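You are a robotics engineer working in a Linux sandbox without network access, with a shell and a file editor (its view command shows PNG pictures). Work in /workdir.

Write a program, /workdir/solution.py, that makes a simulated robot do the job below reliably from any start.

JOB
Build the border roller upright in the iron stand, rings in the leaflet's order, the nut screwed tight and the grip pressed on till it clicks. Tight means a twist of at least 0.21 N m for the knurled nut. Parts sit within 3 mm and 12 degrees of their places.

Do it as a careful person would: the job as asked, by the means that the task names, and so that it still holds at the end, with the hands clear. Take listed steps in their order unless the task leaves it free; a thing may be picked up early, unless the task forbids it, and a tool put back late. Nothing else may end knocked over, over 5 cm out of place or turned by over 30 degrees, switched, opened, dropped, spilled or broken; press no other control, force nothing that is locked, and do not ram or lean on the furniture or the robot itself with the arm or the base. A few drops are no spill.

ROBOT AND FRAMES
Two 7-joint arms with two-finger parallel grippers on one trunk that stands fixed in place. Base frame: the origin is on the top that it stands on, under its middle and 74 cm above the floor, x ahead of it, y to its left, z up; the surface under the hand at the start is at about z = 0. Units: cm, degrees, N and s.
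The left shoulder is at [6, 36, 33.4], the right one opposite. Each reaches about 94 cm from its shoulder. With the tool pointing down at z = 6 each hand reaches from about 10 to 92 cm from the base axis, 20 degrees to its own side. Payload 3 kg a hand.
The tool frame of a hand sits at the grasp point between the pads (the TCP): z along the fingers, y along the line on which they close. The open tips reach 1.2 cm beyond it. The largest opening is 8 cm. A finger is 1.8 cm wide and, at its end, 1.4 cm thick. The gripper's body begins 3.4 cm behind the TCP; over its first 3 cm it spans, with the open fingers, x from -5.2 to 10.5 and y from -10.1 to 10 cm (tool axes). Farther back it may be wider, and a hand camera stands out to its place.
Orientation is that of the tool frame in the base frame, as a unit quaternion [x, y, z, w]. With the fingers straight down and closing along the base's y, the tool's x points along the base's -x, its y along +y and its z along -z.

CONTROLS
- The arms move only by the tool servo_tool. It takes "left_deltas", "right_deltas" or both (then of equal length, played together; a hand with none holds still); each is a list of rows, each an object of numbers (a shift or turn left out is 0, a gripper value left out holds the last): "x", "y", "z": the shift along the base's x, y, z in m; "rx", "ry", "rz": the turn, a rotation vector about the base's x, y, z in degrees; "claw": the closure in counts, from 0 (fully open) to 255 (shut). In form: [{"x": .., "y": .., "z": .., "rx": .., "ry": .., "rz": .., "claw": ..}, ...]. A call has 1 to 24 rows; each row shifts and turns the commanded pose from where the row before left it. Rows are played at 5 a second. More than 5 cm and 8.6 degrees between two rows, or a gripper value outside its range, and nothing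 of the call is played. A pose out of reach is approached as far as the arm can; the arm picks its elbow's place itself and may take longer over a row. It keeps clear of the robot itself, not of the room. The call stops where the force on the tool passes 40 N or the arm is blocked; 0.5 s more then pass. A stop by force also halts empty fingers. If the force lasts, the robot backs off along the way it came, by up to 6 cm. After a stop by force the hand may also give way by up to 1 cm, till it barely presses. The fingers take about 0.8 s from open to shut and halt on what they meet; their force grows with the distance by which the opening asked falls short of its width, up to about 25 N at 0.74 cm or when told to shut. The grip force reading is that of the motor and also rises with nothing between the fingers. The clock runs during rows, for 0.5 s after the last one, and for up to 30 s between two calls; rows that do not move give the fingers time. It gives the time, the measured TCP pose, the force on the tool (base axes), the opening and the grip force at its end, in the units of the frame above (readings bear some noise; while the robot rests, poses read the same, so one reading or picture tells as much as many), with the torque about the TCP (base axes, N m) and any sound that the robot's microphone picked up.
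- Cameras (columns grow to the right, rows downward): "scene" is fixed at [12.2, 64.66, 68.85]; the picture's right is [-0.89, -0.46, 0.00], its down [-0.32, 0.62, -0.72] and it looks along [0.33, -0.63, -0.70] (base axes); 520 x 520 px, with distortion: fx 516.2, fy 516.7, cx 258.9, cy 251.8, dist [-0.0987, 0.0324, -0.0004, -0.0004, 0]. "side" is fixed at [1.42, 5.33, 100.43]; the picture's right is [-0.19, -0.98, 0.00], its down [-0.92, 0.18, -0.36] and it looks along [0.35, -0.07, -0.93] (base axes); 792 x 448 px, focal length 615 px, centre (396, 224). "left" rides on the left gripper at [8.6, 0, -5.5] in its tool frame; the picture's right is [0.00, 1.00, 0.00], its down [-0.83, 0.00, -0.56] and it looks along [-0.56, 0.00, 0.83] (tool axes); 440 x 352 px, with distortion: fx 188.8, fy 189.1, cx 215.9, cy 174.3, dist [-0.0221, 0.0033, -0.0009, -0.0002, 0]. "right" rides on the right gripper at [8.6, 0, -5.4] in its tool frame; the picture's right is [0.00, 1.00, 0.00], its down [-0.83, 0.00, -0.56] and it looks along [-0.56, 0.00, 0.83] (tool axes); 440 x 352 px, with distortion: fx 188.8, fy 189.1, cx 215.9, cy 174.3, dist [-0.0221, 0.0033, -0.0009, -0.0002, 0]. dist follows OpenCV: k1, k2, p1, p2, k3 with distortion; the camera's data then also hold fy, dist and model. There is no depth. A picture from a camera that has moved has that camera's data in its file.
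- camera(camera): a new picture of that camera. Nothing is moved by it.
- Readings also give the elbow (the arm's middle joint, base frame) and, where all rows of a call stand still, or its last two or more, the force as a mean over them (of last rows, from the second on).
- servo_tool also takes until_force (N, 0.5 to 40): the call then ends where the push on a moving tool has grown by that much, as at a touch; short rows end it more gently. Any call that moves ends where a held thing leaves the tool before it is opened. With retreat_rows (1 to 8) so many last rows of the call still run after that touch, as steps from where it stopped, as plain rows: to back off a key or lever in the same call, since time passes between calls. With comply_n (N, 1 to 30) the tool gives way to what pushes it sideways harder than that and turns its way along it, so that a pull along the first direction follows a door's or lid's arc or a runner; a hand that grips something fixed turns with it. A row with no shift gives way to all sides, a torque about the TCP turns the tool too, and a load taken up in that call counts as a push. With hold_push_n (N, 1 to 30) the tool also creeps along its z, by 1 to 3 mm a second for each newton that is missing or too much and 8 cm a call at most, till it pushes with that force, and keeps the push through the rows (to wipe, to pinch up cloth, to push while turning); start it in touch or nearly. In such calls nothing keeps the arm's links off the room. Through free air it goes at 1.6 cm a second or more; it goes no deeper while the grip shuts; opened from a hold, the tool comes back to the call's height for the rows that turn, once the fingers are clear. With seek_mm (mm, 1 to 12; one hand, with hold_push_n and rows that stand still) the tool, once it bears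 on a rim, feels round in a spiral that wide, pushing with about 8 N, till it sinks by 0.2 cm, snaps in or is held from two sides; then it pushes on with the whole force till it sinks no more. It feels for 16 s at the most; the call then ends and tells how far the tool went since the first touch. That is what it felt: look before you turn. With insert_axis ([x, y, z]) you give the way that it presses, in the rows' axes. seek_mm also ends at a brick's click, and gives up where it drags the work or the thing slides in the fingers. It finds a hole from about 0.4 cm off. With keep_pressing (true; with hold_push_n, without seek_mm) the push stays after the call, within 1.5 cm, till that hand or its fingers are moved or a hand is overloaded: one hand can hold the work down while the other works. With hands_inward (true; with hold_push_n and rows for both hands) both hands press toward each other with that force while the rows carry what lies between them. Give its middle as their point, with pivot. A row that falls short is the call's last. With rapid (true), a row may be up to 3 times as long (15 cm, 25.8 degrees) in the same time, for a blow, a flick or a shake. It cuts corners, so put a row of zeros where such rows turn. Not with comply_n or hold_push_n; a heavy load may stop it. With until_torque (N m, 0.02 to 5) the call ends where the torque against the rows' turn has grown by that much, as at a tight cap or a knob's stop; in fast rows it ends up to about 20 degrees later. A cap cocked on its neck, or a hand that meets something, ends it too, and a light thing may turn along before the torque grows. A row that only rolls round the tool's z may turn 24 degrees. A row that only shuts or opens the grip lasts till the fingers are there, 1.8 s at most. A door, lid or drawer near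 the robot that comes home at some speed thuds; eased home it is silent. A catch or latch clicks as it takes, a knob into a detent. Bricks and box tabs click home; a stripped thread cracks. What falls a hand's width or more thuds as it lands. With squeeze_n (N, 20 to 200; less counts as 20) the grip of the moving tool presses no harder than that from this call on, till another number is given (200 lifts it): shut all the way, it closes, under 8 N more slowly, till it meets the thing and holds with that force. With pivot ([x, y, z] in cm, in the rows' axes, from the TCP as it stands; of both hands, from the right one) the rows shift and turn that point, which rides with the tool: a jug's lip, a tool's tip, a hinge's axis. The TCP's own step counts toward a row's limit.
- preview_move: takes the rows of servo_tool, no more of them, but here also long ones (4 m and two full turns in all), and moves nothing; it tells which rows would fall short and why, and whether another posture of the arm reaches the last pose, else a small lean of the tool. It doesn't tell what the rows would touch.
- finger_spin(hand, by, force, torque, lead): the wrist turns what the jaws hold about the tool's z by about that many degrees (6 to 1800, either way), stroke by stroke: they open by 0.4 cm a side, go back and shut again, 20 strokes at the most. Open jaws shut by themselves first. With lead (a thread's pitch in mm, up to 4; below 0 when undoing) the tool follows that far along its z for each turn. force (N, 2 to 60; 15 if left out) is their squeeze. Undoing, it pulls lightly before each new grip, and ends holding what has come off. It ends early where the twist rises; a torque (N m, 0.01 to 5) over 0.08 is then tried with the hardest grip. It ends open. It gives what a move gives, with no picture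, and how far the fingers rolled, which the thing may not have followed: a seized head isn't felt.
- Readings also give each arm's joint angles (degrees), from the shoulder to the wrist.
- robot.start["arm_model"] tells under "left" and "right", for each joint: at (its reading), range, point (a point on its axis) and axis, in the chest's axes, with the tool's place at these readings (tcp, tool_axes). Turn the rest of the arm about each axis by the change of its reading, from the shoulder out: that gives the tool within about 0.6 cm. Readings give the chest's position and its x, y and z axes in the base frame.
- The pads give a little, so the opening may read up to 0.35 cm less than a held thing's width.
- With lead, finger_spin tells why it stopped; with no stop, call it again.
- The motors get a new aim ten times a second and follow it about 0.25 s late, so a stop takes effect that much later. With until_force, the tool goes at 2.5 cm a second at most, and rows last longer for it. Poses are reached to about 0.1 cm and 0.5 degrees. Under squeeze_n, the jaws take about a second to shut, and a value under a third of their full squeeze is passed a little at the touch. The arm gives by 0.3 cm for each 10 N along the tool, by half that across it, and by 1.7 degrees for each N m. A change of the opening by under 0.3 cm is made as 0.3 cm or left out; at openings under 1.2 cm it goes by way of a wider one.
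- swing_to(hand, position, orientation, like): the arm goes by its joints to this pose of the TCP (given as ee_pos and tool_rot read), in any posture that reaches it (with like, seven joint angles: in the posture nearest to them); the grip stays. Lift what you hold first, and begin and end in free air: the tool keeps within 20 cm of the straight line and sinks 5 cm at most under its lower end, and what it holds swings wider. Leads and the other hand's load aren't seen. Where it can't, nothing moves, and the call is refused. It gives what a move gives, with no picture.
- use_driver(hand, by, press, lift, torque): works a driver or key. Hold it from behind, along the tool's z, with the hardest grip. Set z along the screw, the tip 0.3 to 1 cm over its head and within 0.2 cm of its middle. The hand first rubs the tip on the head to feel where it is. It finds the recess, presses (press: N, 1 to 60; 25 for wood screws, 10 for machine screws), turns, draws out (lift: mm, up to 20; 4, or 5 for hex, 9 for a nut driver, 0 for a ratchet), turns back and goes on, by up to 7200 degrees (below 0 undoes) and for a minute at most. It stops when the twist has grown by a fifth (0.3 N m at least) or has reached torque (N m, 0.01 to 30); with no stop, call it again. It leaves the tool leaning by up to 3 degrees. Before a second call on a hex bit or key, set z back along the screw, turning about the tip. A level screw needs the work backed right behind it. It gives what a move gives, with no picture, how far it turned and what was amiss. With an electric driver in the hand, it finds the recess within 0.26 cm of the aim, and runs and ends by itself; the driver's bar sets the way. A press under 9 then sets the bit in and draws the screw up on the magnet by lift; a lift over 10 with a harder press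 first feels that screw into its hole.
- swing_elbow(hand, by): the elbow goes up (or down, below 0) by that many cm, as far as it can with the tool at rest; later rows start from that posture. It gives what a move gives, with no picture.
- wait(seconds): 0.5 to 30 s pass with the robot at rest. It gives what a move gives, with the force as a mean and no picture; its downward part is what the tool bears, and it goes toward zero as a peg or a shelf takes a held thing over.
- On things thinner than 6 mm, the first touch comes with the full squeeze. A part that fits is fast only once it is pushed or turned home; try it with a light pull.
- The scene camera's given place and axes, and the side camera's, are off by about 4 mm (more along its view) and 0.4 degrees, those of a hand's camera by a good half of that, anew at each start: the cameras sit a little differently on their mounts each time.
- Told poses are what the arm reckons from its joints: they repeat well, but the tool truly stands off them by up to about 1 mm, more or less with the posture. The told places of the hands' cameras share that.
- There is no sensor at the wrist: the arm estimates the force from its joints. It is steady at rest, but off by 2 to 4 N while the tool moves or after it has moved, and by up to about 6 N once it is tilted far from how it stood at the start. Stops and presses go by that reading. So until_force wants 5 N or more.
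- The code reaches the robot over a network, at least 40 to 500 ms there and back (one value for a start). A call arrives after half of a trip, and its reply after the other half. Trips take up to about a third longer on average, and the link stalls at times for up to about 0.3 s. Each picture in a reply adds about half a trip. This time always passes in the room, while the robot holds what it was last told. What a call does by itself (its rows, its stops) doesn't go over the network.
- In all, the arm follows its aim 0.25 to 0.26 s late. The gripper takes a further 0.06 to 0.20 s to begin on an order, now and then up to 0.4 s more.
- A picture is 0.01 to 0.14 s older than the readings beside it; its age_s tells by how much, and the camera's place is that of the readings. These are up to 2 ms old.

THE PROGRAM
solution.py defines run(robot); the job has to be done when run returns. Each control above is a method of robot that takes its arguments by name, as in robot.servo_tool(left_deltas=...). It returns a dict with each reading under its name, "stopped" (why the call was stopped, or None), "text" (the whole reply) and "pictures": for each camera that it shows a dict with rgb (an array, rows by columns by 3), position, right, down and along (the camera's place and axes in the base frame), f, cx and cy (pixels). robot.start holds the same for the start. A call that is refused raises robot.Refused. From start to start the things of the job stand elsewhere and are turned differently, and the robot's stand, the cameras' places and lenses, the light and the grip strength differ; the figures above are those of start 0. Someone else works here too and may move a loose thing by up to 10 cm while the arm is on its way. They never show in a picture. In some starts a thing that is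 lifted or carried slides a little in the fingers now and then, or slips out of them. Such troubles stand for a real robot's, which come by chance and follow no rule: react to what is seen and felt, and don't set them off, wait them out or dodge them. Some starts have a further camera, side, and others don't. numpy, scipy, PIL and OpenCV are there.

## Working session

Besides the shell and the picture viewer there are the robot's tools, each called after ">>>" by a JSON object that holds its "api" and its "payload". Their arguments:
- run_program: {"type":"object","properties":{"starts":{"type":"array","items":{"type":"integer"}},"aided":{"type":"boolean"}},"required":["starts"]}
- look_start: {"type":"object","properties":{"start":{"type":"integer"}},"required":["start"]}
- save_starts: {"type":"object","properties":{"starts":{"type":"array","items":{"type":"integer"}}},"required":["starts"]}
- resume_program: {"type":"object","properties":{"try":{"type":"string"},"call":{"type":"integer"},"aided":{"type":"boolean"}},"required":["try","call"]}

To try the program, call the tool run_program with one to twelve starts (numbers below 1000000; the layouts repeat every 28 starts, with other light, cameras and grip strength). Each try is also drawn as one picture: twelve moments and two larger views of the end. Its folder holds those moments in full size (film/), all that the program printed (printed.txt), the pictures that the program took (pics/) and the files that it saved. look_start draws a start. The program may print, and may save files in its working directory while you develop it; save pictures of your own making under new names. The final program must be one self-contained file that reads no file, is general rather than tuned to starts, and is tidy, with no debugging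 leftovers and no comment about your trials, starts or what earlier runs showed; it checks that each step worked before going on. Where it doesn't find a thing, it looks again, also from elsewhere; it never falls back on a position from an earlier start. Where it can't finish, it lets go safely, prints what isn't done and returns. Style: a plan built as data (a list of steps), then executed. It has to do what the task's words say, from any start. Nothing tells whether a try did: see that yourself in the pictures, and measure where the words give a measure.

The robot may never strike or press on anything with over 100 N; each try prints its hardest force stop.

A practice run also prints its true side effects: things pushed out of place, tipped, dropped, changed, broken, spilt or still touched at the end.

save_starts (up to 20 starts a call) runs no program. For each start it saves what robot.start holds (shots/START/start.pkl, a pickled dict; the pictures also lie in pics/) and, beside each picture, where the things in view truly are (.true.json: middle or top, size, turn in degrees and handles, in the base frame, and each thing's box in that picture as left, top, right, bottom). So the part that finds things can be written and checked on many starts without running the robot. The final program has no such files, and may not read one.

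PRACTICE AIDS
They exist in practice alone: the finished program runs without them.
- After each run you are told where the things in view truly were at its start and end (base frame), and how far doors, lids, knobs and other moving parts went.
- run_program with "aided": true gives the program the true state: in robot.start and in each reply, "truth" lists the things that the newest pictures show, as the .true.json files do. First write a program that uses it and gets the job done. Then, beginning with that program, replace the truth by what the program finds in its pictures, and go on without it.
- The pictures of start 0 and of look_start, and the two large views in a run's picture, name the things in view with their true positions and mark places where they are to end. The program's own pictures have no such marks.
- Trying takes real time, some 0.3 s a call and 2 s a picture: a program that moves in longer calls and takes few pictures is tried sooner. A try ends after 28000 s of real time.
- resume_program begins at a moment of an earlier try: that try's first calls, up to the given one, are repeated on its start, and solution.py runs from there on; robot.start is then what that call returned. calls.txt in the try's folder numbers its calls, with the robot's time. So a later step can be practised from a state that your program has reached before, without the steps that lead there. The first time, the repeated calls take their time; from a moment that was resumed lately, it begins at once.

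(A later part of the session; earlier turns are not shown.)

```bash
cd /workdir && ls -la . src runs && cat src/10_base.py
```

```text
.:
total 108
drwxr-xr-x  8 agent agent  4096 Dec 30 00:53 .
drwxr-xr-x 22 root  root   4096 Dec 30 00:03 ..
-rw-r--r--  1 agent agent  1224 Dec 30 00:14 e1.py
-rw-r--r--  1 agent agent  1480 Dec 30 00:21 e2.py
-rw-r--r--  1 agent agent  1409 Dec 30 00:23 e3.py
-rw-r--r--  1 agent agent  4684 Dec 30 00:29 e4.py
-rw-r--r--  1 agent agent   981 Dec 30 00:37 e5.py
-rw-r--r--  1 agent agent  1213 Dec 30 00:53 e6.py
-rw-r--r--  1 agent agent  1579 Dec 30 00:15 geo.py
-rw-r--r--  1 agent agent   321 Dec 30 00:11 lay.py
-rw-r--r--  1 agent agent   643 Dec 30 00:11 mont.py
drwxr-xr-x  2 agent agent  4096 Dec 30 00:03 pics
drwxr-xr-x 10 agent agent  4096 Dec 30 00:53 runs
drwxr-xr-x 44 agent agent  4096 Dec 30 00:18 shots
-rw-r--r--  1 agent agent   855 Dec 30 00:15 show.py
-rw-r--r--  1 agent agent 24966 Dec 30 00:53 solution.py
drwxr-xr-x  2 agent agent  4096 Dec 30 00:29 src
drwxr-xr-x  3 agent agent  4096 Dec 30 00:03 start0
drwxr-xr-x  2 agent agent  4096 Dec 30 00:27 tmp
-rw-r--r--  1 agent agent  2102 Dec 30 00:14 xlib.py

runs:
total 40
drwxr-xr-x 10 agent agent 4096 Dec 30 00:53 .
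drwxr-xr-x  8 agent agent 4096 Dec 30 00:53 ..
drwxr-xr-x  3 agent agent 4096 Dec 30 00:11 003_start4
drwxr-xr-x  4 agent agent 4096 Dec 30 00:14 004_start0
drwxr-xr-x  4 agent agent 4096 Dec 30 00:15 005_start0
drwxr-xr-x  4 agent agent 4096 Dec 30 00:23 007_start0
drwxr-xr-x  4 agent agent 4096 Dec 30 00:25 008_start0
drwxr-xr-x  4 agent agent 4096 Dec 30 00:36 009_start0
drwxr-xr-x  4 agent agent 4096 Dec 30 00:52 010_start0
drwxr-xr-x  4 agent agent 4096 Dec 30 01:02 011_start0

src:
total 36
drwxr-xr-x 2 agent agent  4096 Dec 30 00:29 .
drwxr-xr-x 8 agent agent  4096 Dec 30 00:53 ..
-rw-r--r-- 1 agent agent  4080 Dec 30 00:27 10_base.py
-rw-r--r-- 1 agent agent 18615 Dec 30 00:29 20_motion.py
-rw-r--r-- 1 agent agent  1058 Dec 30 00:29 dev_rec.py
"""Builds the border roller in its iron stand.

Lengths are in cm, angles in degrees and forces in N, all in the base frame unless a name says otherwise.
The file has four layers: the parts' shapes, motion, sight, and the steps of the job with the plan that lists them.
"""
from dataclasses import dataclass, field, replace

import cv2
import numpy as np
from scipy import ndimage
from scipy.spatial.transform import Rotation

HANDS = ("left", "right")
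OTHER = {"left": "right", "right": "left"}
SIDE = {"left": 1.0, "right": -1.0}
X, Y, Z = np.eye(3)


class Failed(Exception):
    """A step, or one attempt at it, did not work."""


# ---------------------------------------------------------------- shapes

@dataclass(frozen=True)
class Disc:
    """A flat part. bore is the radius of a round hole or half the side of a square one."""
    radius: float
    thickness: float
    bore: float
    square: bool = False


DISCS = {"ring": Disc(2.4, 1.2, 0.62, True), "flange": Disc(2.2, 0.8, 0.87),
         "spacer": Disc(1.8, 0.8, 0.87), "nut": Disc(1.47, 1.0, 0.41)}

BOARD_TOP, BOARD_LENGTH, BOARD_DEPTH = 0.6, 88.0, 30.0
PLATE_HALF, PLATE_TOP, BOSS_HALF, BOSS_TOP, SOCKET_HALF, SOCKET_FLOOR = 5.5, 1.0, 2.5, 3.8, 1.025, 1.0
FOOT_HALF, FOOT_END, COLLAR_START, COLLAR_END, COLLAR_RADIUS = 1.0, 3.0, 7.0, 7.6, 1.5
SHAFT_HALF, SHAFT_END, STUD_START, STUD_RADIUS, SPINDLE_LENGTH = 0.6, 17.8, 18.4, 0.39, 21.0
GRIP_LENGTH, GRIP_RADIUS, FERRULE_LENGTH, FERRULE_RADIUS = 5.6, 1.3, 1.8, 0.95
LEAFLET_WIDTH, LEAFLET_HEIGHT, LEAFLET_LEAN = 42.0, 32.2, 34.5

FINGER_REACH, FINGER_HALF, PALM_DEPTH = 1.2, 0.9, 3.4
CAMERA_PLACE, CAMERA_PITCH = np.array([8.6, 0.0, -5.45]), 34.3


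# ---------------------------------------------------------------- poses

def unit(vector):
    vector = np.asarray(vector, float)
    return vector / np.maximum(np.linalg.norm(vector, axis=-1, keepdims=True), 1e-9)


def turn(vector):
    """Rotation matrices for rotation vectors in degrees, in any leading shape."""
    vector = np.asarray(vector, float)
    return Rotation.from_rotvec(vector.reshape(-1, 3), degrees=True).as_matrix().reshape(vector.shape + (3,))


def turn_vector(matrix):
    return Rotation.from_matrix(matrix).as_rotvec(degrees=True)


def angle_between(a, b):
    return np.degrees(np.arctan2(np.linalg.norm(np.cross(a, b)), np.dot(a, b)))


def align(a, b):
    """The smallest rotation that takes direction a to direction b."""
    return turn(unit(np.cross(a, b)) * angle_between(a, b))


def heading(vector):
    return np.degrees(np.arctan2(vector[1], vector[0]))


def wrap(angle, period=360.0):
    return (angle + period / 2) % period - period / 2


def tool_rotation(yaw=0.0, pitch=0.0):
    """At yaw 0 the camera is on the robot's side; pitch 0 points the fingers down, 90 level with the camera on top."""
    return turn(Z * yaw) @ turn(Y * pitch) @ np.diag([-1.0, 1.0, -1.0])


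@dataclass(frozen=True)
class Pose:
    pos: np.ndarray
    rot: np.ndarray = field(default_factory=lambda: np.eye(3))

    def __matmul__(self, other):
        return Pose(self.pos + self.rot @ other.pos, self.rot @ other.rot)

    def inverse(self):
        return Pose(-self.rot.T @ self.pos, self.rot.T)

    def apply(self, points):
        return np.asarray(points, float) @ self.rot.T + self.pos

    def shifted(self, by):
        return Pose(self.pos + by, self.rot)

    def backed(self, distance):
        """Drawn back along its own z."""
        return self.shifted(-distance * self.axis)

    @property
    def axis(self):
        return self.rot[:, 2]

    @property
    def yaw(self):
        return heading(self.rot[:, 0])

    @property
    def tilt(self):
        return angle_between(self.axis, Z)


def upright(pos, yaw=0.0):
    return Pose(np.array(pos, float), turn(Z * yaw))


def viewing(target, distance, yaw, pitch):
    """The tool pose at which the hand's camera has the target in the middle of its picture."""
    rot = tool_rotation(yaw, pitch)
    along = rot @ turn(-Y * CAMERA_PITCH) @ Z
    return Pose(target - distance * along - rot @ CAMERA_PLACE, rot)
```

```bash
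cd /workdir && cat src/20_motion.py
```

```text
# ---------------------------------------------------------------- motion

class Arm:
    """Kinematics of one arm and a body of balls, for many postures at once."""

    def __init__(self, hand, start):
        model = start["arm_model"][hand]
        chest = Pose(np.array(start["chest position"], float), np.array(start["chest axes"], float).T)
        self.hand = hand
        self.points = chest.apply(model["point"])
        self.axes = unit(np.array(model["axis"]) @ chest.rot.T)
        self.zero = np.array(model["at"], float)
        self.limits = np.array(model["range"], float)
        self.tool = Pose(chest.apply(model["tcp"]), chest.rot @ np.array(model["tool_axes"]).T)
        self.cross = np.cross(np.eye(3), self.axes[:, None])
        self.shoulder = self.points[0]
        balls = self._link_balls()
        self.links = np.array([link for link, _, _ in balls])
        self.balls = np.array([[*centre, radius] for _, centre, radius in balls])

    def _link_balls(self):
        """(joint that moves it, centre, radius); the left arm is the right one's mirror image."""
        mirror = -SIDE[self.hand]
        _, across, upper, hinge, fore, bend, down = self.axes * mirror
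        shoulder, elbow, wrist = self.points[[0, 3, 4]]
        head = self.points[6] - 10.7 * down
        return ([(0, shoulder - 12 * Z, 6.5), (0, shoulder - 18 * Z, 6.5), (0, shoulder - 7 * Z - 3 * across, 6.5)]
                + [(0, shoulder + k * across, 6.0) for k in (-7.5, 0, 7.5)]
                + [(1, shoulder + k * upper, 6.5) for k in (11, 20)]
                + [(2, elbow + k * hinge, 6.0) for k in (-6, 0, 6)]
                + [(3, wrist - k * fore, 6.3) for k in (32, 27, 22)]
                + [(4, wrist - k * fore + side * bend, radius)
                   for k, side, radius in ((18, 5, 5.0), (12, 8, 3.8), (6, 8.5, 4.0), (0, 7.5, 5.2))]
                + [(5, wrist + 2 * bend, 5.2), (5, wrist, 5.2), (5, (wrist + head) / 2 + 2 * down, 5.0)]
                + [(5, head + k * down, 5.0) for k in (-3.5, 2)])

    def hand_balls(self, opening):
        """Balls in the tool frame: the gripper's body and camera, and the fingers."""
        body = ([(0, y, -5.6, 2.2) for y in np.linspace(-8, 8, 7)] + [(0, y, -8.6, 3.0) for y in np.linspace(-7.3, 7.3, 5)]
                + [(-3.3, 0, -6.2, 2.2), (-3.3, 0, -8.6, 2.2), (8.8, 0, -6.1, 2.1), (5.6, 0, -8.0, 1.6),
                   (0, 0, -13.5, 4.8), (0, 6.5 * SIDE[self.hand], -12.4, 2.6)])
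        fingers = [(0, side * (opening / 2 + out), z, radius)
                   for side in (-1, 1) for out, z, radius in ((0.7, 0.2, 1.05), (1.4, -1.9, 1.3))]
        return np.array(body, float), np.array(fingers, float)

    def chain(self, joints):
        """Rotation and shift of every link from where it stood at the start."""
        angle = np.radians(joints - self.zero)[..., None, None]
        local = np.eye(3) + np.sin(angle) * self.cross + (1 - np.cos(angle)) * (self.cross @ self.cross)
        slide = self.points - (local @ self.points[..., None])[..., 0]
        rots, shifts = local.copy(), slide.copy()
        for i in range(1, 7):
            rots[..., i, :, :] = rots[..., i - 1, :, :] @ local[..., i, :, :]
            shifts[..., i, :] = shifts[..., i - 1, :] + (rots[..., i - 1, :, :] @ slide[..., i, :, None])[..., 0]
        return rots, shifts

    def link_balls(self, joints):
        rots, shifts = self.chain(joints)
        return (rots[..., self.links, :, :] @ self.balls[:, :3, None])[..., 0] + shifts[..., self.links, :]

    def follow(self, joints, places, rots):
        """Postures along paths (path, step, ...), as the servo takes them: by the least motion of the joints.

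        Also gives how far each step is missed, in cm, with the joints kept a little short of their stops."""
        joints = np.broadcast_to(joints, (len(places), 7)).astype(float)
        low = np.minimum(self.limits[:, 0] + 2.5, joints)
        high = np.maximum(self.limits[:, 1] - 2.5, joints)
        postures, misses = [], []
        for step in range(places.shape[1]):
            for last in (False, False, True):
                link_rot, link_shift = self.chain(joints)
                tcp = link_rot[:, 6] @ self.tool.pos + link_shift[:, 6]
                twist = rots[:, step] @ (link_rot[:, 6] @ self.tool.rot).transpose(0, 2, 1)
                spin = (twist[:, [2, 0, 1], [1, 2, 0]] - twist[:, [1, 2, 0], [2, 0, 1]]) / 2
                error = np.hstack([(places[:, step] - tcp) / 100, spin])
                if last:
                    break
                axes = (link_rot @ self.axes[..., None])[..., 0]
                levers = tcp[:, None] - (link_rot @ self.points[..., None])[..., 0] - link_shift
                jacobian = np.concatenate([np.cross(axes, levers) / 100, axes], axis=2)
                gram = jacobian.transpose(0, 2, 1) @ jacobian + 2e-5 * np.eye(6)
                change = np.degrees(jacobian @ np.linalg.solve(gram, error[..., None]))[..., 0]
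                change /= np.maximum(1, np.abs(change).max(axis=1, keepdims=True) / 15)
                joints = np.clip(joints + change, low, high)
            postures.append(joints)
            misses.append(100 * np.linalg.norm(error[:, :3], axis=1) + 10 * (3 - np.einsum("nii->n", twist)).clip(0) ** 0.5)
        return np.stack(postures, 1), np.stack(misses, 1)


class Room:
    """What the arms have to keep clear of. Things are upright cylinders: rows of x, y, radius, top."""

    def __init__(self, arms):
        self.frame = [(0, 0, 4.6, 9), (4.4, 0, 3.6, 11.7), (-1.5, 0, 3.0, 130)]
        for arm in arms.values():
            x, y, _ = arm.shoulder
            self.frame += [(x, y, 7.5, 14), (x - 8, y, 10.5, 8)]
        self.things = lambda: []
        self.board = None
        self.leaflet = None

    @staticmethod
    def distance_to(cylinders, points):
        cylinders = np.array(cylinders, np.float32)
        points = points.astype(np.float32)[..., None, :]
        out = np.hypot(points[..., 0] - cylinders[:, 0], points[..., 1] - cylinders[:, 1]) - cylinders[:, 2]
        over = points[..., 2] - cylinders[:, 3]
        return (np.hypot(out.clip(0), over.clip(0)) + np.maximum(out, over).clip(None, 0)).min(axis=-1)

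    def distance(self, points, things):
        """From each point to the nearest thing but the table."""
        near = self.distance_to(self.frame + things, points)
        if self.leaflet is not None:
            across, depth, height = np.moveaxis(self.leaflet.inverse().apply(points), -1, 0)
            lean = np.radians(LEAFLET_LEAN)
            front = height * np.sin(lean) - depth * np.cos(lean)
            outside = np.stack([front, np.abs(across) - LEAFLET_WIDTH / 2, height - LEAFLET_HEIGHT * np.cos(lean)])
            sheet = np.where(outside.max(axis=0) > 0, np.linalg.norm(outside.clip(0), axis=0), outside.max(axis=0))
            near = np.minimum(near, np.minimum(sheet, LEAFLET_HEIGHT * np.sin(lean) + 1 - depth))
        if self.board is not None:
            inside = BOARD_LENGTH / 2 + 6 - np.abs(points[..., 1] - self.board[1])
            near = np.minimum(near, np.maximum(inside, points[..., 2] - 9))
        return near


def sweep(start, goal, shares, extra_turns=0):
    """Rotations that lie the given shares of the way from start to goal, turning about the vertical and tipping evenly."""
    quat = Rotation.from_matrix(goal @ start.T).as_quat()
    yaw = wrap(2 * np.degrees(np.arctan2(quat[2], quat[3])))
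    tip = turn_vector(turn(-Z * yaw) @ goal @ start.T)
    yaw -= 360 * np.sign(yaw) * extra_turns
    shares = np.asarray(shares, float)[..., None]
    return turn(Z * yaw * shares) @ turn(tip * shares) @ start


def straight(start, goal, step=4.0, turn_step=8.0):
    """Places and rotations after each row of a straight move."""
    twist = turn_vector(goal.rot @ start.rot.T)
    count = int(np.ceil(max(np.linalg.norm(goal.pos - start.pos) / step, np.linalg.norm(twist) / turn_step, 1)))
    shares = np.arange(1, count + 1)[:, None] / count
    return start.pos + shares * (goal.pos - start.pos), turn(shares * twist) @ start.rot


class Body:
    """The robot: its readings, and moves that are checked against the room before they are made."""
    ROOMY = 4.0

    def __init__(self, robot):
        self.robot = robot
        self.state = dict(robot.start)
        self.arms = {hand: Arm(hand, robot.start) for hand in HANDS}
        self.room = Room(self.arms)
        self.load = {hand: np.zeros((0, 4)) for hand in HANDS}
        self.random = np.random.default_rng(0)

    def call(self, control, **arguments):
        try:
            reply = getattr(self.robot, control)(**arguments)
        except self.robot.Refused as refusal:
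            raise Failed(f"{control} was refused: {refusal}") from refusal
        self.state.update(reply)
        return reply

    def pose(self, hand):
        return Pose(np.array(self.state[hand + "_ee_pos"], float), Rotation.from_quat(self.state[hand + "_tool_rot"]).as_matrix())

    def joints(self, hand):
        return np.array(self.state[hand + "_joint angles"], float)

    def opening(self, hand):
        return self.state[hand + "_width"]

    def park_pose(self, hand):
        return Pose(np.array([40.0, 46.0 * SIDE[hand], 36.0]), tool_rotation())

    def parked_joints(self, hand):
        return np.array([-16.2, -36.2, 0.0, 148.7, 0.0, 67.5, -16.2])

    # ---- looking ahead

    def all_balls(self, hand, joints, pose):
        arm = self.arms[hand]
        carried = np.vstack([*arm.hand_balls(8.0), self.load[hand]])
        return np.vstack([arm.link_balls(joints), pose.apply(carried[:, :3])]), np.r_[arm.balls[:, 3], carried[:, 3]]

    def clearance(self, hand, postures, places, rots, opening, load=None, things=None, other_parked=False):
        """The least gap between the arm and anything else at each step. The fingers' gaps count three times."""
        arm, other = self.arms[hand], OTHER[hand]
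        things = self.room.things() if things is None else things
        body, fingers = arm.hand_balls(opening)
        carried = np.vstack([body, fingers, self.load[hand] if load is None else load])
        links = arm.link_balls(postures)
        moving = arm.links >= 3
        centres = np.concatenate([links[..., moving, :], places[..., None, :] + carried[:, :3] @ rots.swapaxes(-1, -2)], axis=-2)
        radii = np.r_[arm.balls[moving, 3], carried[:, 3]]
        fine = np.arange(len(radii)) >= moving.sum() + len(body)
        gaps = (self.room.distance(centres, things) - radii) * np.where(fine, 3, 1)
        gaps = np.minimum(gaps, np.where(fine, np.inf, centres[..., 2] - radii - BOARD_TOP + 1))
        foreign = (self.all_balls(other, self.parked_joints(other), self.park_pose(other)) if other_parked
                   else self.all_balls(other, self.joints(other), self.pose(other)))
        outer = np.r_[arm.links[moving] >= 5, np.ones(len(carried), bool)]
        inner = arm.links <= 1
        return np.minimum.reduce([gaps.min(axis=-1), ball_gap(centres, radii, *foreign),
                                  ball_gap(centres[..., outer, :], radii[outer], links[..., inner, :], arm.balls[inner, 3])])

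    def rate(self, hand, sequences, opening, **surroundings):
        """The least clearance on each sequence of poses, reached from the parked posture; below 0 where it can't be."""
        arm, origin = self.arms[hand], self.park_pose(hand)
        best = np.full(len(sequences), -9.0)
        lead = np.linspace(0, 1, 19)[1:]
        for extra_turns in (0, 1):
            chosen = [i for i, poses in enumerate(sequences) if best[i] <= -9 and
                      (not extra_turns or np.linalg.norm(turn_vector(poses[0].rot @ origin.rot.T)) > 100)]
            if not chosen:
                break
            places = np.array([np.vstack([origin.pos + lead[:, None] ** [1, 1, 2] * (sequences[i][0].pos - origin.pos)]
                                         + [pose.pos for pose in sequences[i]]) for i in chosen])
            rots = np.array([np.concatenate([sweep(origin.rot, sequences[i][0].rot, lead, extra_turns),
                                             [pose.rot for pose in sequences[i]]]) for i in chosen])
            postures, misses = arm.follow(self.parked_joints(hand), places, rots)
            tail = slice(len(lead), None)
            gaps = self.clearance(hand, postures[:, tail], places[:, tail], rots[:, tail], opening, other_parked=True, **surroundings)
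            spare = np.minimum(postures - arm.limits[:, 0], arm.limits[:, 1] - postures)[:, tail].min(axis=-1)
            gaps = np.minimum(gaps, (spare - 2.5) / 1.5).min(axis=1)
            best[chosen] = np.where(misses[:, tail].max(axis=1) < 0.4, gaps.clip(-8), -9)
        return best

    def route(self, hand, goal, count=48):
        """The best of many three-legged ways to the goal, as places and rotations; None if none is free."""
        arm, start = self.arms[hand], self.pose(hand)
        ends = np.array([start.pos, goal.pos])
        corners = np.repeat(ends[None], count, axis=0)
        heights = self.random.uniform(ends[:, 2].min(), max(42.0, ends[:, 2].max() + 4), (count, 1))
        corners[..., 2] = np.maximum(corners[..., 2], heights)
        outward = unit((ends - arm.shoulder) * [1, 1, 0])
        reach = np.linalg.norm((ends - arm.shoulder)[:, :2], axis=1)
        drift = outward * (48 - reach)[:, None] * self.random.uniform(0, 1.1, (count, 2, 1))
        drift += self.random.normal(0, 7, (count, 2, 3)) * [1, 1, 0.3]
        corners += drift * self.random.choice([0, 0.3, 1], (count, 2, 1))
        turned = np.sort(self.random.choice([0, 0, 0.25, 0.75, 1, 1], (count, 2)), axis=1)
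        turned[::2] = 0, 1
        corners[0], turned[0] = ends[0] + np.outer([0.25, 0.75], ends[1] - ends[0]), (0.25, 0.75)
        knots, marks = [0, 9, 31, 40], np.arange(1, 41)
        blend = np.array([np.interp(marks, knots, row) for row in np.eye(4)]).T
        places = blend @ np.concatenate([np.broadcast_to(ends[0], (count, 1, 3)), corners, np.broadcast_to(ends[1], (count, 1, 3))], 1)
        shares = np.c_[np.zeros(count), turned, np.ones(count)] @ blend.T
        rots = sweep(start.rot, goal.rot, shares)
        if np.linalg.norm(turn_vector(goal.rot @ start.rot.T)) > 70:
            places, rots = np.vstack([places, places]), np.vstack([rots, sweep(start.rot, goal.rot, shares, 1)])
        postures, misses = arm.follow(self.joints(hand), places, rots)
        reached = misses.max(axis=1) < 0.6
        if not reached.any():
            return None
        postures, places, rots = postures[reached], places[reached], rots[reached]
        opening = self.opening(hand)
        gaps = self.clearance(hand, postures, places, rots, opening)
        here = self.clearance(hand, self.joints(hand), start.pos, start.rot, opening)
        cost = (((self.ROOMY - gaps).clip(0) ** 2).sum(axis=1) + np.linalg.norm(np.diff(places, axis=1), axis=2).sum(axis=1) / 8
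                + np.abs(np.diff(postures, axis=1)).sum(axis=(1, 2)) / 80 + np.abs(postures[:, -1, [2, 6]]).sum(axis=1) / 60)
        cost[gaps.min(axis=1) < min(0.5, here - 0.3)] = np.inf
        best = cost.argmin()
        return (places[best], rots[best]) if np.isfinite(cost[best]) else None

    # ---- moving

    def play(self, hand, places, rots, rest=1, **options):
        """Takes the tool through the poses. Gives why it was stopped, or None."""
        start = self.pose(hand)
        shifts = np.diff(np.vstack([start.pos, places]), axis=0) / 100
        twists = turn_vector(rots @ np.concatenate([[start.rot], rots[:-1]]).transpose(0, 2, 1))
        rows = [dict(zip(("x", "y", "z", "rx", "ry", "rz"), map(float, row))) for row in np.hstack([shifts, twists])]
        rows += [{"x": 0.0}] * rest
        for first in range(0, len(rows), 24):
            reply = self.call("servo_tool", **{hand + "_deltas": rows[first:first + 24]}, **options)
            if reply["stopped"]:
                return reply["stopped"]
        return None

    def line(self, hand, goal, step=3.0, **options):
        return self.play(hand, *straight(self.pose(hand), goal, step), **options)

    def settle(self, hand, goal, within=0.06):
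        """Works off what friction leaves of a move."""
        for _ in range(4):
            pose = self.pose(hand)
            if np.linalg.norm(goal.pos - pose.pos) < within and np.linalg.norm(turn_vector(goal.rot @ pose.rot.T)) < 0.4:
                return
            self.line(hand, Pose((pose.pos + 2 * goal.pos) / 3, sweep(pose.rot, goal.rot, 2 / 3)), rest=0)

    def travel(self, hand, goal, by_way_of_parking=True):
        """Goes to the goal on a free way."""
        way = self.route(hand, goal) or self.route(hand, goal, 240)
        if way is None and by_way_of_parking:
            self.park(hand)
            return self.travel(hand, goal, False)
        if way is None:
            raise Failed(f"no free way for the {hand} hand")
        places, rots, last = [], [], self.pose(hand)
        poses = [Pose(*pair) for pair in zip(*way)]
        for pose, following in zip(poses, poses[1:] + [None]):
            if following is not None and len(straight(last, following)[0]) == 1:
                continue
            leg = straight(last, pose)
            places.append(leg[0])
            rots.append(leg[1])
            last = pose
        stop = self.play(hand, np.vstack(places), np.vstack(rots), rest=2)
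        if stop or np.linalg.norm(self.pose(hand).pos - goal.pos) > 1.0:
            raise Failed(f"the {hand} hand fell short on its way ({stop})")

    def park(self, hand):
        goal = self.park_pose(hand)
        if np.linalg.norm(self.pose(hand).pos - goal.pos) > 1 or np.linalg.norm(turn_vector(goal.rot @ self.pose(hand).rot.T)) > 5:
            self.travel(hand, goal, False)
        if np.abs(self.joints(hand) - self.parked_joints(hand)).max() > 10:
            self.call("swing_to", hand=hand, position=goal.pos.tolist(), like=self.parked_joints(hand).tolist(),
                      orientation=Rotation.from_matrix(goal.rot).as_quat().tolist())

    def set_opening(self, hand, opening):
        claw = int(round(np.clip(255 * (1 - opening / 8), 0, 255)))
        self.call("servo_tool", **{hand + "_deltas": [{"claw": claw}, {"x": 0.0}]})
        return self.opening(hand)


def ball_gap(centres, radii, other_centres, other_radii):
    squares = ((centres ** 2).sum(axis=-1)[..., None] + (other_centres ** 2).sum(axis=-1)[..., None, :]
               - 2 * centres @ other_centres.swapaxes(-1, -2))
    return (np.sqrt(squares.clip(0)) - radii[:, None] - other_radii).min(axis=(-1, -2))
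```

```bash
cd /workdir && cat e4.py && cat e6.py && cat src/dev_rec.py && cat geo.py show.py lay.py
```

```text
np.set_printoptions(precision=2,suppress=True,linewidth=200)
KIND={'metal flange':'flange','wooden spacer':'spacer','knurled nut':'nut'}
def setup(robot):
    b=Body(robot); T=robot.start['truth']; g={t['name']:t for t in T}
    lf=g['border roller leaflet']; b.room.leaflet=upright([lf['centre'][0]-9.5,lf['centre'][1],0],lf['yaw'])
    b.room.board=np.array(g['roller spindle']['centre'][:2])-[10.5,25]
    return b,T,g
def pic(b,c,tag):
    b.robot.tag=tag; return b.call('camera',camera=c)
def tru(b,*names): return [(t['name'],t['centre'],t['yaw'],t['tilt']) for t in b.state['truth'] if t['name'] in names]
def run(robot):
    b,T,g=setup(robot)
    for h in HANDS: b.line(h,Pose(b.pose(h).pos*[1,1,0]+[0,0,37],b.pose(h).rot))
    for h in HANDS: b.park(h)
    for h in HANDS:
        for tgt in ([42,30*SIDE[h],0],[40,5*SIDE[h],0],[24,15*SIDE[h],0]):
            b.travel(h,viewing(np.array(tgt,float),38,0,34.3)); pic(b,h,'survey')
        S=np.array(g['iron stand']['centre'])+[0,0,1.9]
        for y,p,d in ((-60,20,16),(0,0,15),(60,20,16),(20,34,24)):
            b.travel(h,viewing(S,d,y-40*SIDE[h],p)); pic(b,h,'stand')
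        b.park(h)
    sx,sy,_=g['iron stand']['centre']; syaw=g['iron stand']['yaw']
    P=[t for t in T if t['name'] not in('iron stand','border roller leaflet','roller spindle')]
    tower=[(sx,sy,7,1.6),(sx,sy,3.4,4.4)]
    b.room.things=lambda: tower+[(*u['centre'][:2],max(u['size'])/2,u['foot_top_z'][1]) for u in P]
    sp=np.array(g['roller spindle']['centre']); G=Pose(sp+[0,.5,0],tool_rotation(90))
    b.set_opening('left',4); b.travel('left',G.backed(10)); pic(b,'left','spindle'); b.line('left',G); b.settle('left',G); b.set_opening('left',0); pic(b,'left','spindle held')
    b.line('left',G.backed(18)); b.load['left']=np.array([(x,0,0,1.4) for x in(-9,-6,-3,4,7,10)])
    U=Pose(np.array([sx,sy,16.]),tool_rotation(90+wrap(syaw,90),90)); b.travel('left',U); b.settle('left',U.shifted(-1.2*Z)); pic(b,'left','spindle held')
    b.line('left',U.shifted(-5*Z),step=.4,until_force=8); print(b.pose('left').pos)
    b.set_opening('left',4); b.load['left']=np.zeros((0,4)); b.line('left',b.pose('left').backed(8)); tower+=[(sx,sy,1.5,9.2),(sx,sy,.9,22.6)]
    top=9.2; last='left'
    for name,pw in (('metal flange',0),('bar ring',35),('wooden spacer',35),('dot ring',18),('wooden spacer',18),('leaf ring',0),('wooden spacer',-18),('diamond ring',-18),('wooden spacer',0),('cross ring',0),('metal flange',35),('knurled nut',0)):
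        t=[u for u in P if u['name']==name][0]; P.remove(t); d=DISCS[KIND.get(name,'ring')]
        D=upright([*t['centre'][:2],t['centre'][2]-d.thickness/2],t['yaw'])
        if t['tilt']: D=Pose(D.pos,turn(-Y*t['tilt'])@D.rot)
        best=[]
        for h in HANDS:
            c=[(y,p) for y in range(-180,180,15) for p in(0,-18,18,35)]; seq=[]
            for y,p in c:
                z=.15+1.2*np.cos(np.radians(p))+.9*abs(np.sin(np.radians(p)))
                G=Pose(D.pos+z*D.axis,align(Z,D.axis)@tool_rotation(y,p)); seq.append([G.backed(7),G.backed(3),G])
            sc=b.rate(h,seq,2*d.radius+1.6)
            best+=[(min(v,2)+(k[1]==pw)-abs(wrap(k[0]+30*SIDE[h]))/300-np.linalg.norm(D.pos-b.arms[h].shoulder)/100-50*abs(s[2].rot[2,1]),v,h,k,s[2]) for v,k,s in zip(sc,c,seq)]
        _,v,h,k,G=max(best,key=lambda e:e[0]); print(name,h,k,'%.1f'%v)
        if h!=last: b.park(last)
        last=h
        b.set_opening(h,2*d.radius+1.6); b.travel(h,G.backed(7)); pic(b,h,'hover '+name); b.line(h,G.backed(1)); b.settle(h,G.backed(1)); b.line(h,G,step=.5); b.settle(h,G)
        H=b.pose(h).inverse()@D
        w=b.set_opening(h,0); pic(b,h,'gripped '+name); b.line(h,b.pose(h).shifted(1.5*Z)); b.line(h,G.backed(7).shifted(1.5*Z)); 
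        H=Pose(H.pos*[1,0,1],H.rot)
        opts=[upright([sx,sy,18.2],syaw+90*i)@H.inverse() for i in range(4)]
        sc=b.rate(h,[[o.shifted(11*Z),o] for o in opts],5,things=[])
        O=opts[int(np.argmax([min(v,3)-abs(wrap(heading(-o.rot[:,0]*1-o.axis*0)+35*SIDE[h]))/100 for v,o in zip(sc,opts)]))]
        b.travel(h,O.shifted(11*Z)); pic(b,h,'above '+name)
        if name=='knurled nut': b.settle(h,O.shifted(5*Z)); pic(b,h,'near nut'); print(h,O.pos,'calls',robot.n); return
        b.line(h,O.shifted(5*Z)); b.settle(h,O.shifted(5*Z)); pic(b,h,'near '+name)
        zz=max(0,top+.15-18.2)
        st=b.line(h,O.shifted(zz*Z),step=.5,until_force=6); print('   w',w,'short',b.pose(h).pos-O.shifted(zz*Z).pos,b.state[h+'_force'],tru(b,name,'roller spindle'))
        b.set_opening(h,2*d.radius+1.2); b.line(h,O.shifted(11*Z)); pic(b,h,'after '+name); top+=d.thickness; print('   ',top-d.thickness/2,tru(b,name))
        tower.append((sx,sy,d.radius,top))
np.set_printoptions(precision=2,suppress=True,linewidth=200)
def pic(b,c,tag):
    b.robot.tag=tag; return b.call('camera',camera=c)
def tru(b,*names): return [(t['centre'][2],t['yaw']) for t in b.state['truth'] if t['name'] in names]
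def short(r): return ' | '.join(l for l in r['text'].split('\n') if not l.startswith(('left','chest','right_elbow','right_joint','right_tool')))
def run(robot):
    robot.start['arm_model']=_pickle.load(open('/workdir/runs/009_start0/start.pkl','rb'))['arm_model']
    robot.start.update(robot.wait(seconds=.5))
    b=Body(robot); h='right'; N=('knurled nut','iron stand','roller spindle')
    def rep(t): print(t,'yaw %.1f'%b.pose(h).yaw,b.state['right_moment'],b.state['right_finger_force'],b.opening(h),tru(b,*N))
    rep('start')
    for i in range(3):
        b.call('servo_tool',right_deltas=[{'rz':-2.}]*3); rep('free cw')
    for i in range(2):
        b.call('servo_tool',right_deltas=[{'rz':8.}]*3); rep('free ccw')
    b.call('servo_tool',right_deltas=[{'rz':-2.}]*2); rep('free cw')
    b.call('servo_tool',right_deltas=[{'claw':255},{'x':0.}],squeeze_n=200); rep('shut')
    for i in range(16):
        b.call('servo_tool',right_deltas=[{'rz':-2.}]*3); rep('turn')


import pickle as _pickle, time as _time
class _Rec:
    def __init__(s,robot):
        s._r=robot; s.start=robot.start; s.Refused=robot.Refused; s.log=[]; s.state=dict(robot.start); s.tag=''; s.n=0; s.calls=[]
    def __getattr__(s,name):
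        f=getattr(s._r,name)
        def g(**k):
            r=f(**k); s.n+=1; s.state.update(r)
            s.calls.append((s.n,name,k,{a:b for a,b in r.items() if a not in('pictures','truth')}))
            if name=='camera': s.log.append({**s.state,'cam':k['camera'],'tag':s.tag,'call':s.n})
            heard=[l for l in r['text'].split('\n') if l.startswith('heard')]
            if heard or r.get('stopped'): print('   [%d]'%s.n,name,heard,(r.get('stopped') or '')[:150])
            return r
        return g
_run=run
def run(robot):
    rec=_Rec(robot); t=_time.process_time()
    try: _run(rec)
    finally:
        _pickle.dump(rec.log,open('log.pkl','wb')); _pickle.dump(rec.calls,open('calls.pkl','wb')); _pickle.dump(robot.start,open('start.pkl','wb'))
        print('cpu %.0f'%(_time.process_time()-t))
import numpy as np,cv2,pickle
class Cam:
    def __init__(s,p):
        s.rgb=p['rgb']; s.c=np.array(p['position'],float)
        R=np.array([p['right'],p['down'],p['along']],float); u,_,v=np.linalg.svd(R); s.R=u@v
        s.K=np.array([[p['f'],0,p['cx']],[0,p.get('fy',p['f']),p['cy']],[0,0,1.]]); s.d=np.array(p.get('dist',np.zeros(5)),float)
    def proj(s,P):
        q=(np.asarray(P,float)-s.c)@s.R.T; z=np.maximum(q[...,2],1e-3); x=q[...,0]/z;y=q[...,1]/z; r=np.minimum(x*x+y*y,4)
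        k1,k2,p1,p2,k3=s.d; g=1+r*(k1+r*(k2+r*k3))
        return np.stack([(x*g+2*p1*x*y+p2*(r+2*x*x))*s.K[0,0]+s.K[0,2],(y*g+p1*(r+2*y*y)+2*p2*x*y)*s.K[1,1]+s.K[1,2]],-1)
    def ray(s,uv):
        n=cv2.undistortPoints(np.array(uv,float).reshape(-1,1,2),s.K,s.d).reshape(-1,2)
        return np.c_[n,np.ones(len(n))]@s.R
    def hit(s,uv,z):
        r=s.ray(uv); return s.c+r*((z-s.c[2])/r[:,2:])
def rect(cam,c,ex,ey,w,h,k,grid=True):
    u=(np.arange(int(w*k))-w*k/2)/k; v=(np.arange(int(h*k))-h*k/2)/k
    P=np.array(c)+u[None,:,None]*np.array(ex)+v[:,None,None]*np.array(ey)
    m=cam.proj(P).astype(np.float32); im=cv2.remap(cam.rgb,m[...,0],m[...,1],cv2.INTER_CUBIC)
    im=(255*(im/255.)**.7).astype(np.uint8)
    if grid:
        for a in np.arange(-int(w/2),w/2+.1,1):
            for b in np.arange(-int(h/2),h/2+.1,1):
                cv2.circle(im,(int(round((a+w/2)*k)),int(round((b+h/2)*k))),2 if a==0 or b==0 else 1,(0,255,255),-1)
    return im
def cams(run):
    L=pickle.load(open(f'/workdir/runs/{run}/log.pkl','rb')); return L,[Cam(d['pictures'][d['cam']]) for d in L]
import pickle,sys,cv2,numpy as np
def mont(ims,c,out='/workdir/tmp/a.png'):
    sh=max(i.shape[0] for i in ims),max(i.shape[1] for i in ims)
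    ims=[cv2.copyMakeBorder(i,0,sh[0]-i.shape[0],0,sh[1]-i.shape[1],0) for i in ims]
    while len(ims)%c: ims.append(ims[0]*0)
    cv2.imwrite(out,np.vstack([np.hstack(ims[i:i+c]) for i in range(0,len(ims),c)])[...,::-1])
def lab(im,t):
    im=np.ascontiguousarray(im).copy(); cv2.putText(im,str(t),(4,16),0,.55,(255,0,255),2); return im
if __name__=='__main__':
    L=pickle.load(open(sys.argv[1]+'/log.pkl','rb'))
    if len(sys.argv)<3: print([(i,d['cam'],d['tag']) for i,d in enumerate(L)]); sys.exit()
    k=float(sys.argv[3]); c=int(sys.argv[4])
    mont([lab(cv2.resize(L[i]['pictures'][L[i]['cam']]['rgb'],None,fx=k,fy=k,interpolation=cv2.INTER_CUBIC),f"{i} {L[i]['tag']}") for i in eval(sys.argv[2])],c)
import json,glob,pickle,os
import numpy as np
def things(s):
    th={}
    for f in glob.glob(f'/workdir/shots/{s}/pics/*.true.json'):
        for t in json.load(open(f))['things']:
            th[(t['name'],tuple(t['centre']))]=t
    return [t for k,t in sorted(th.items())]
if __name__=='__main__':
  import matplotlib
```

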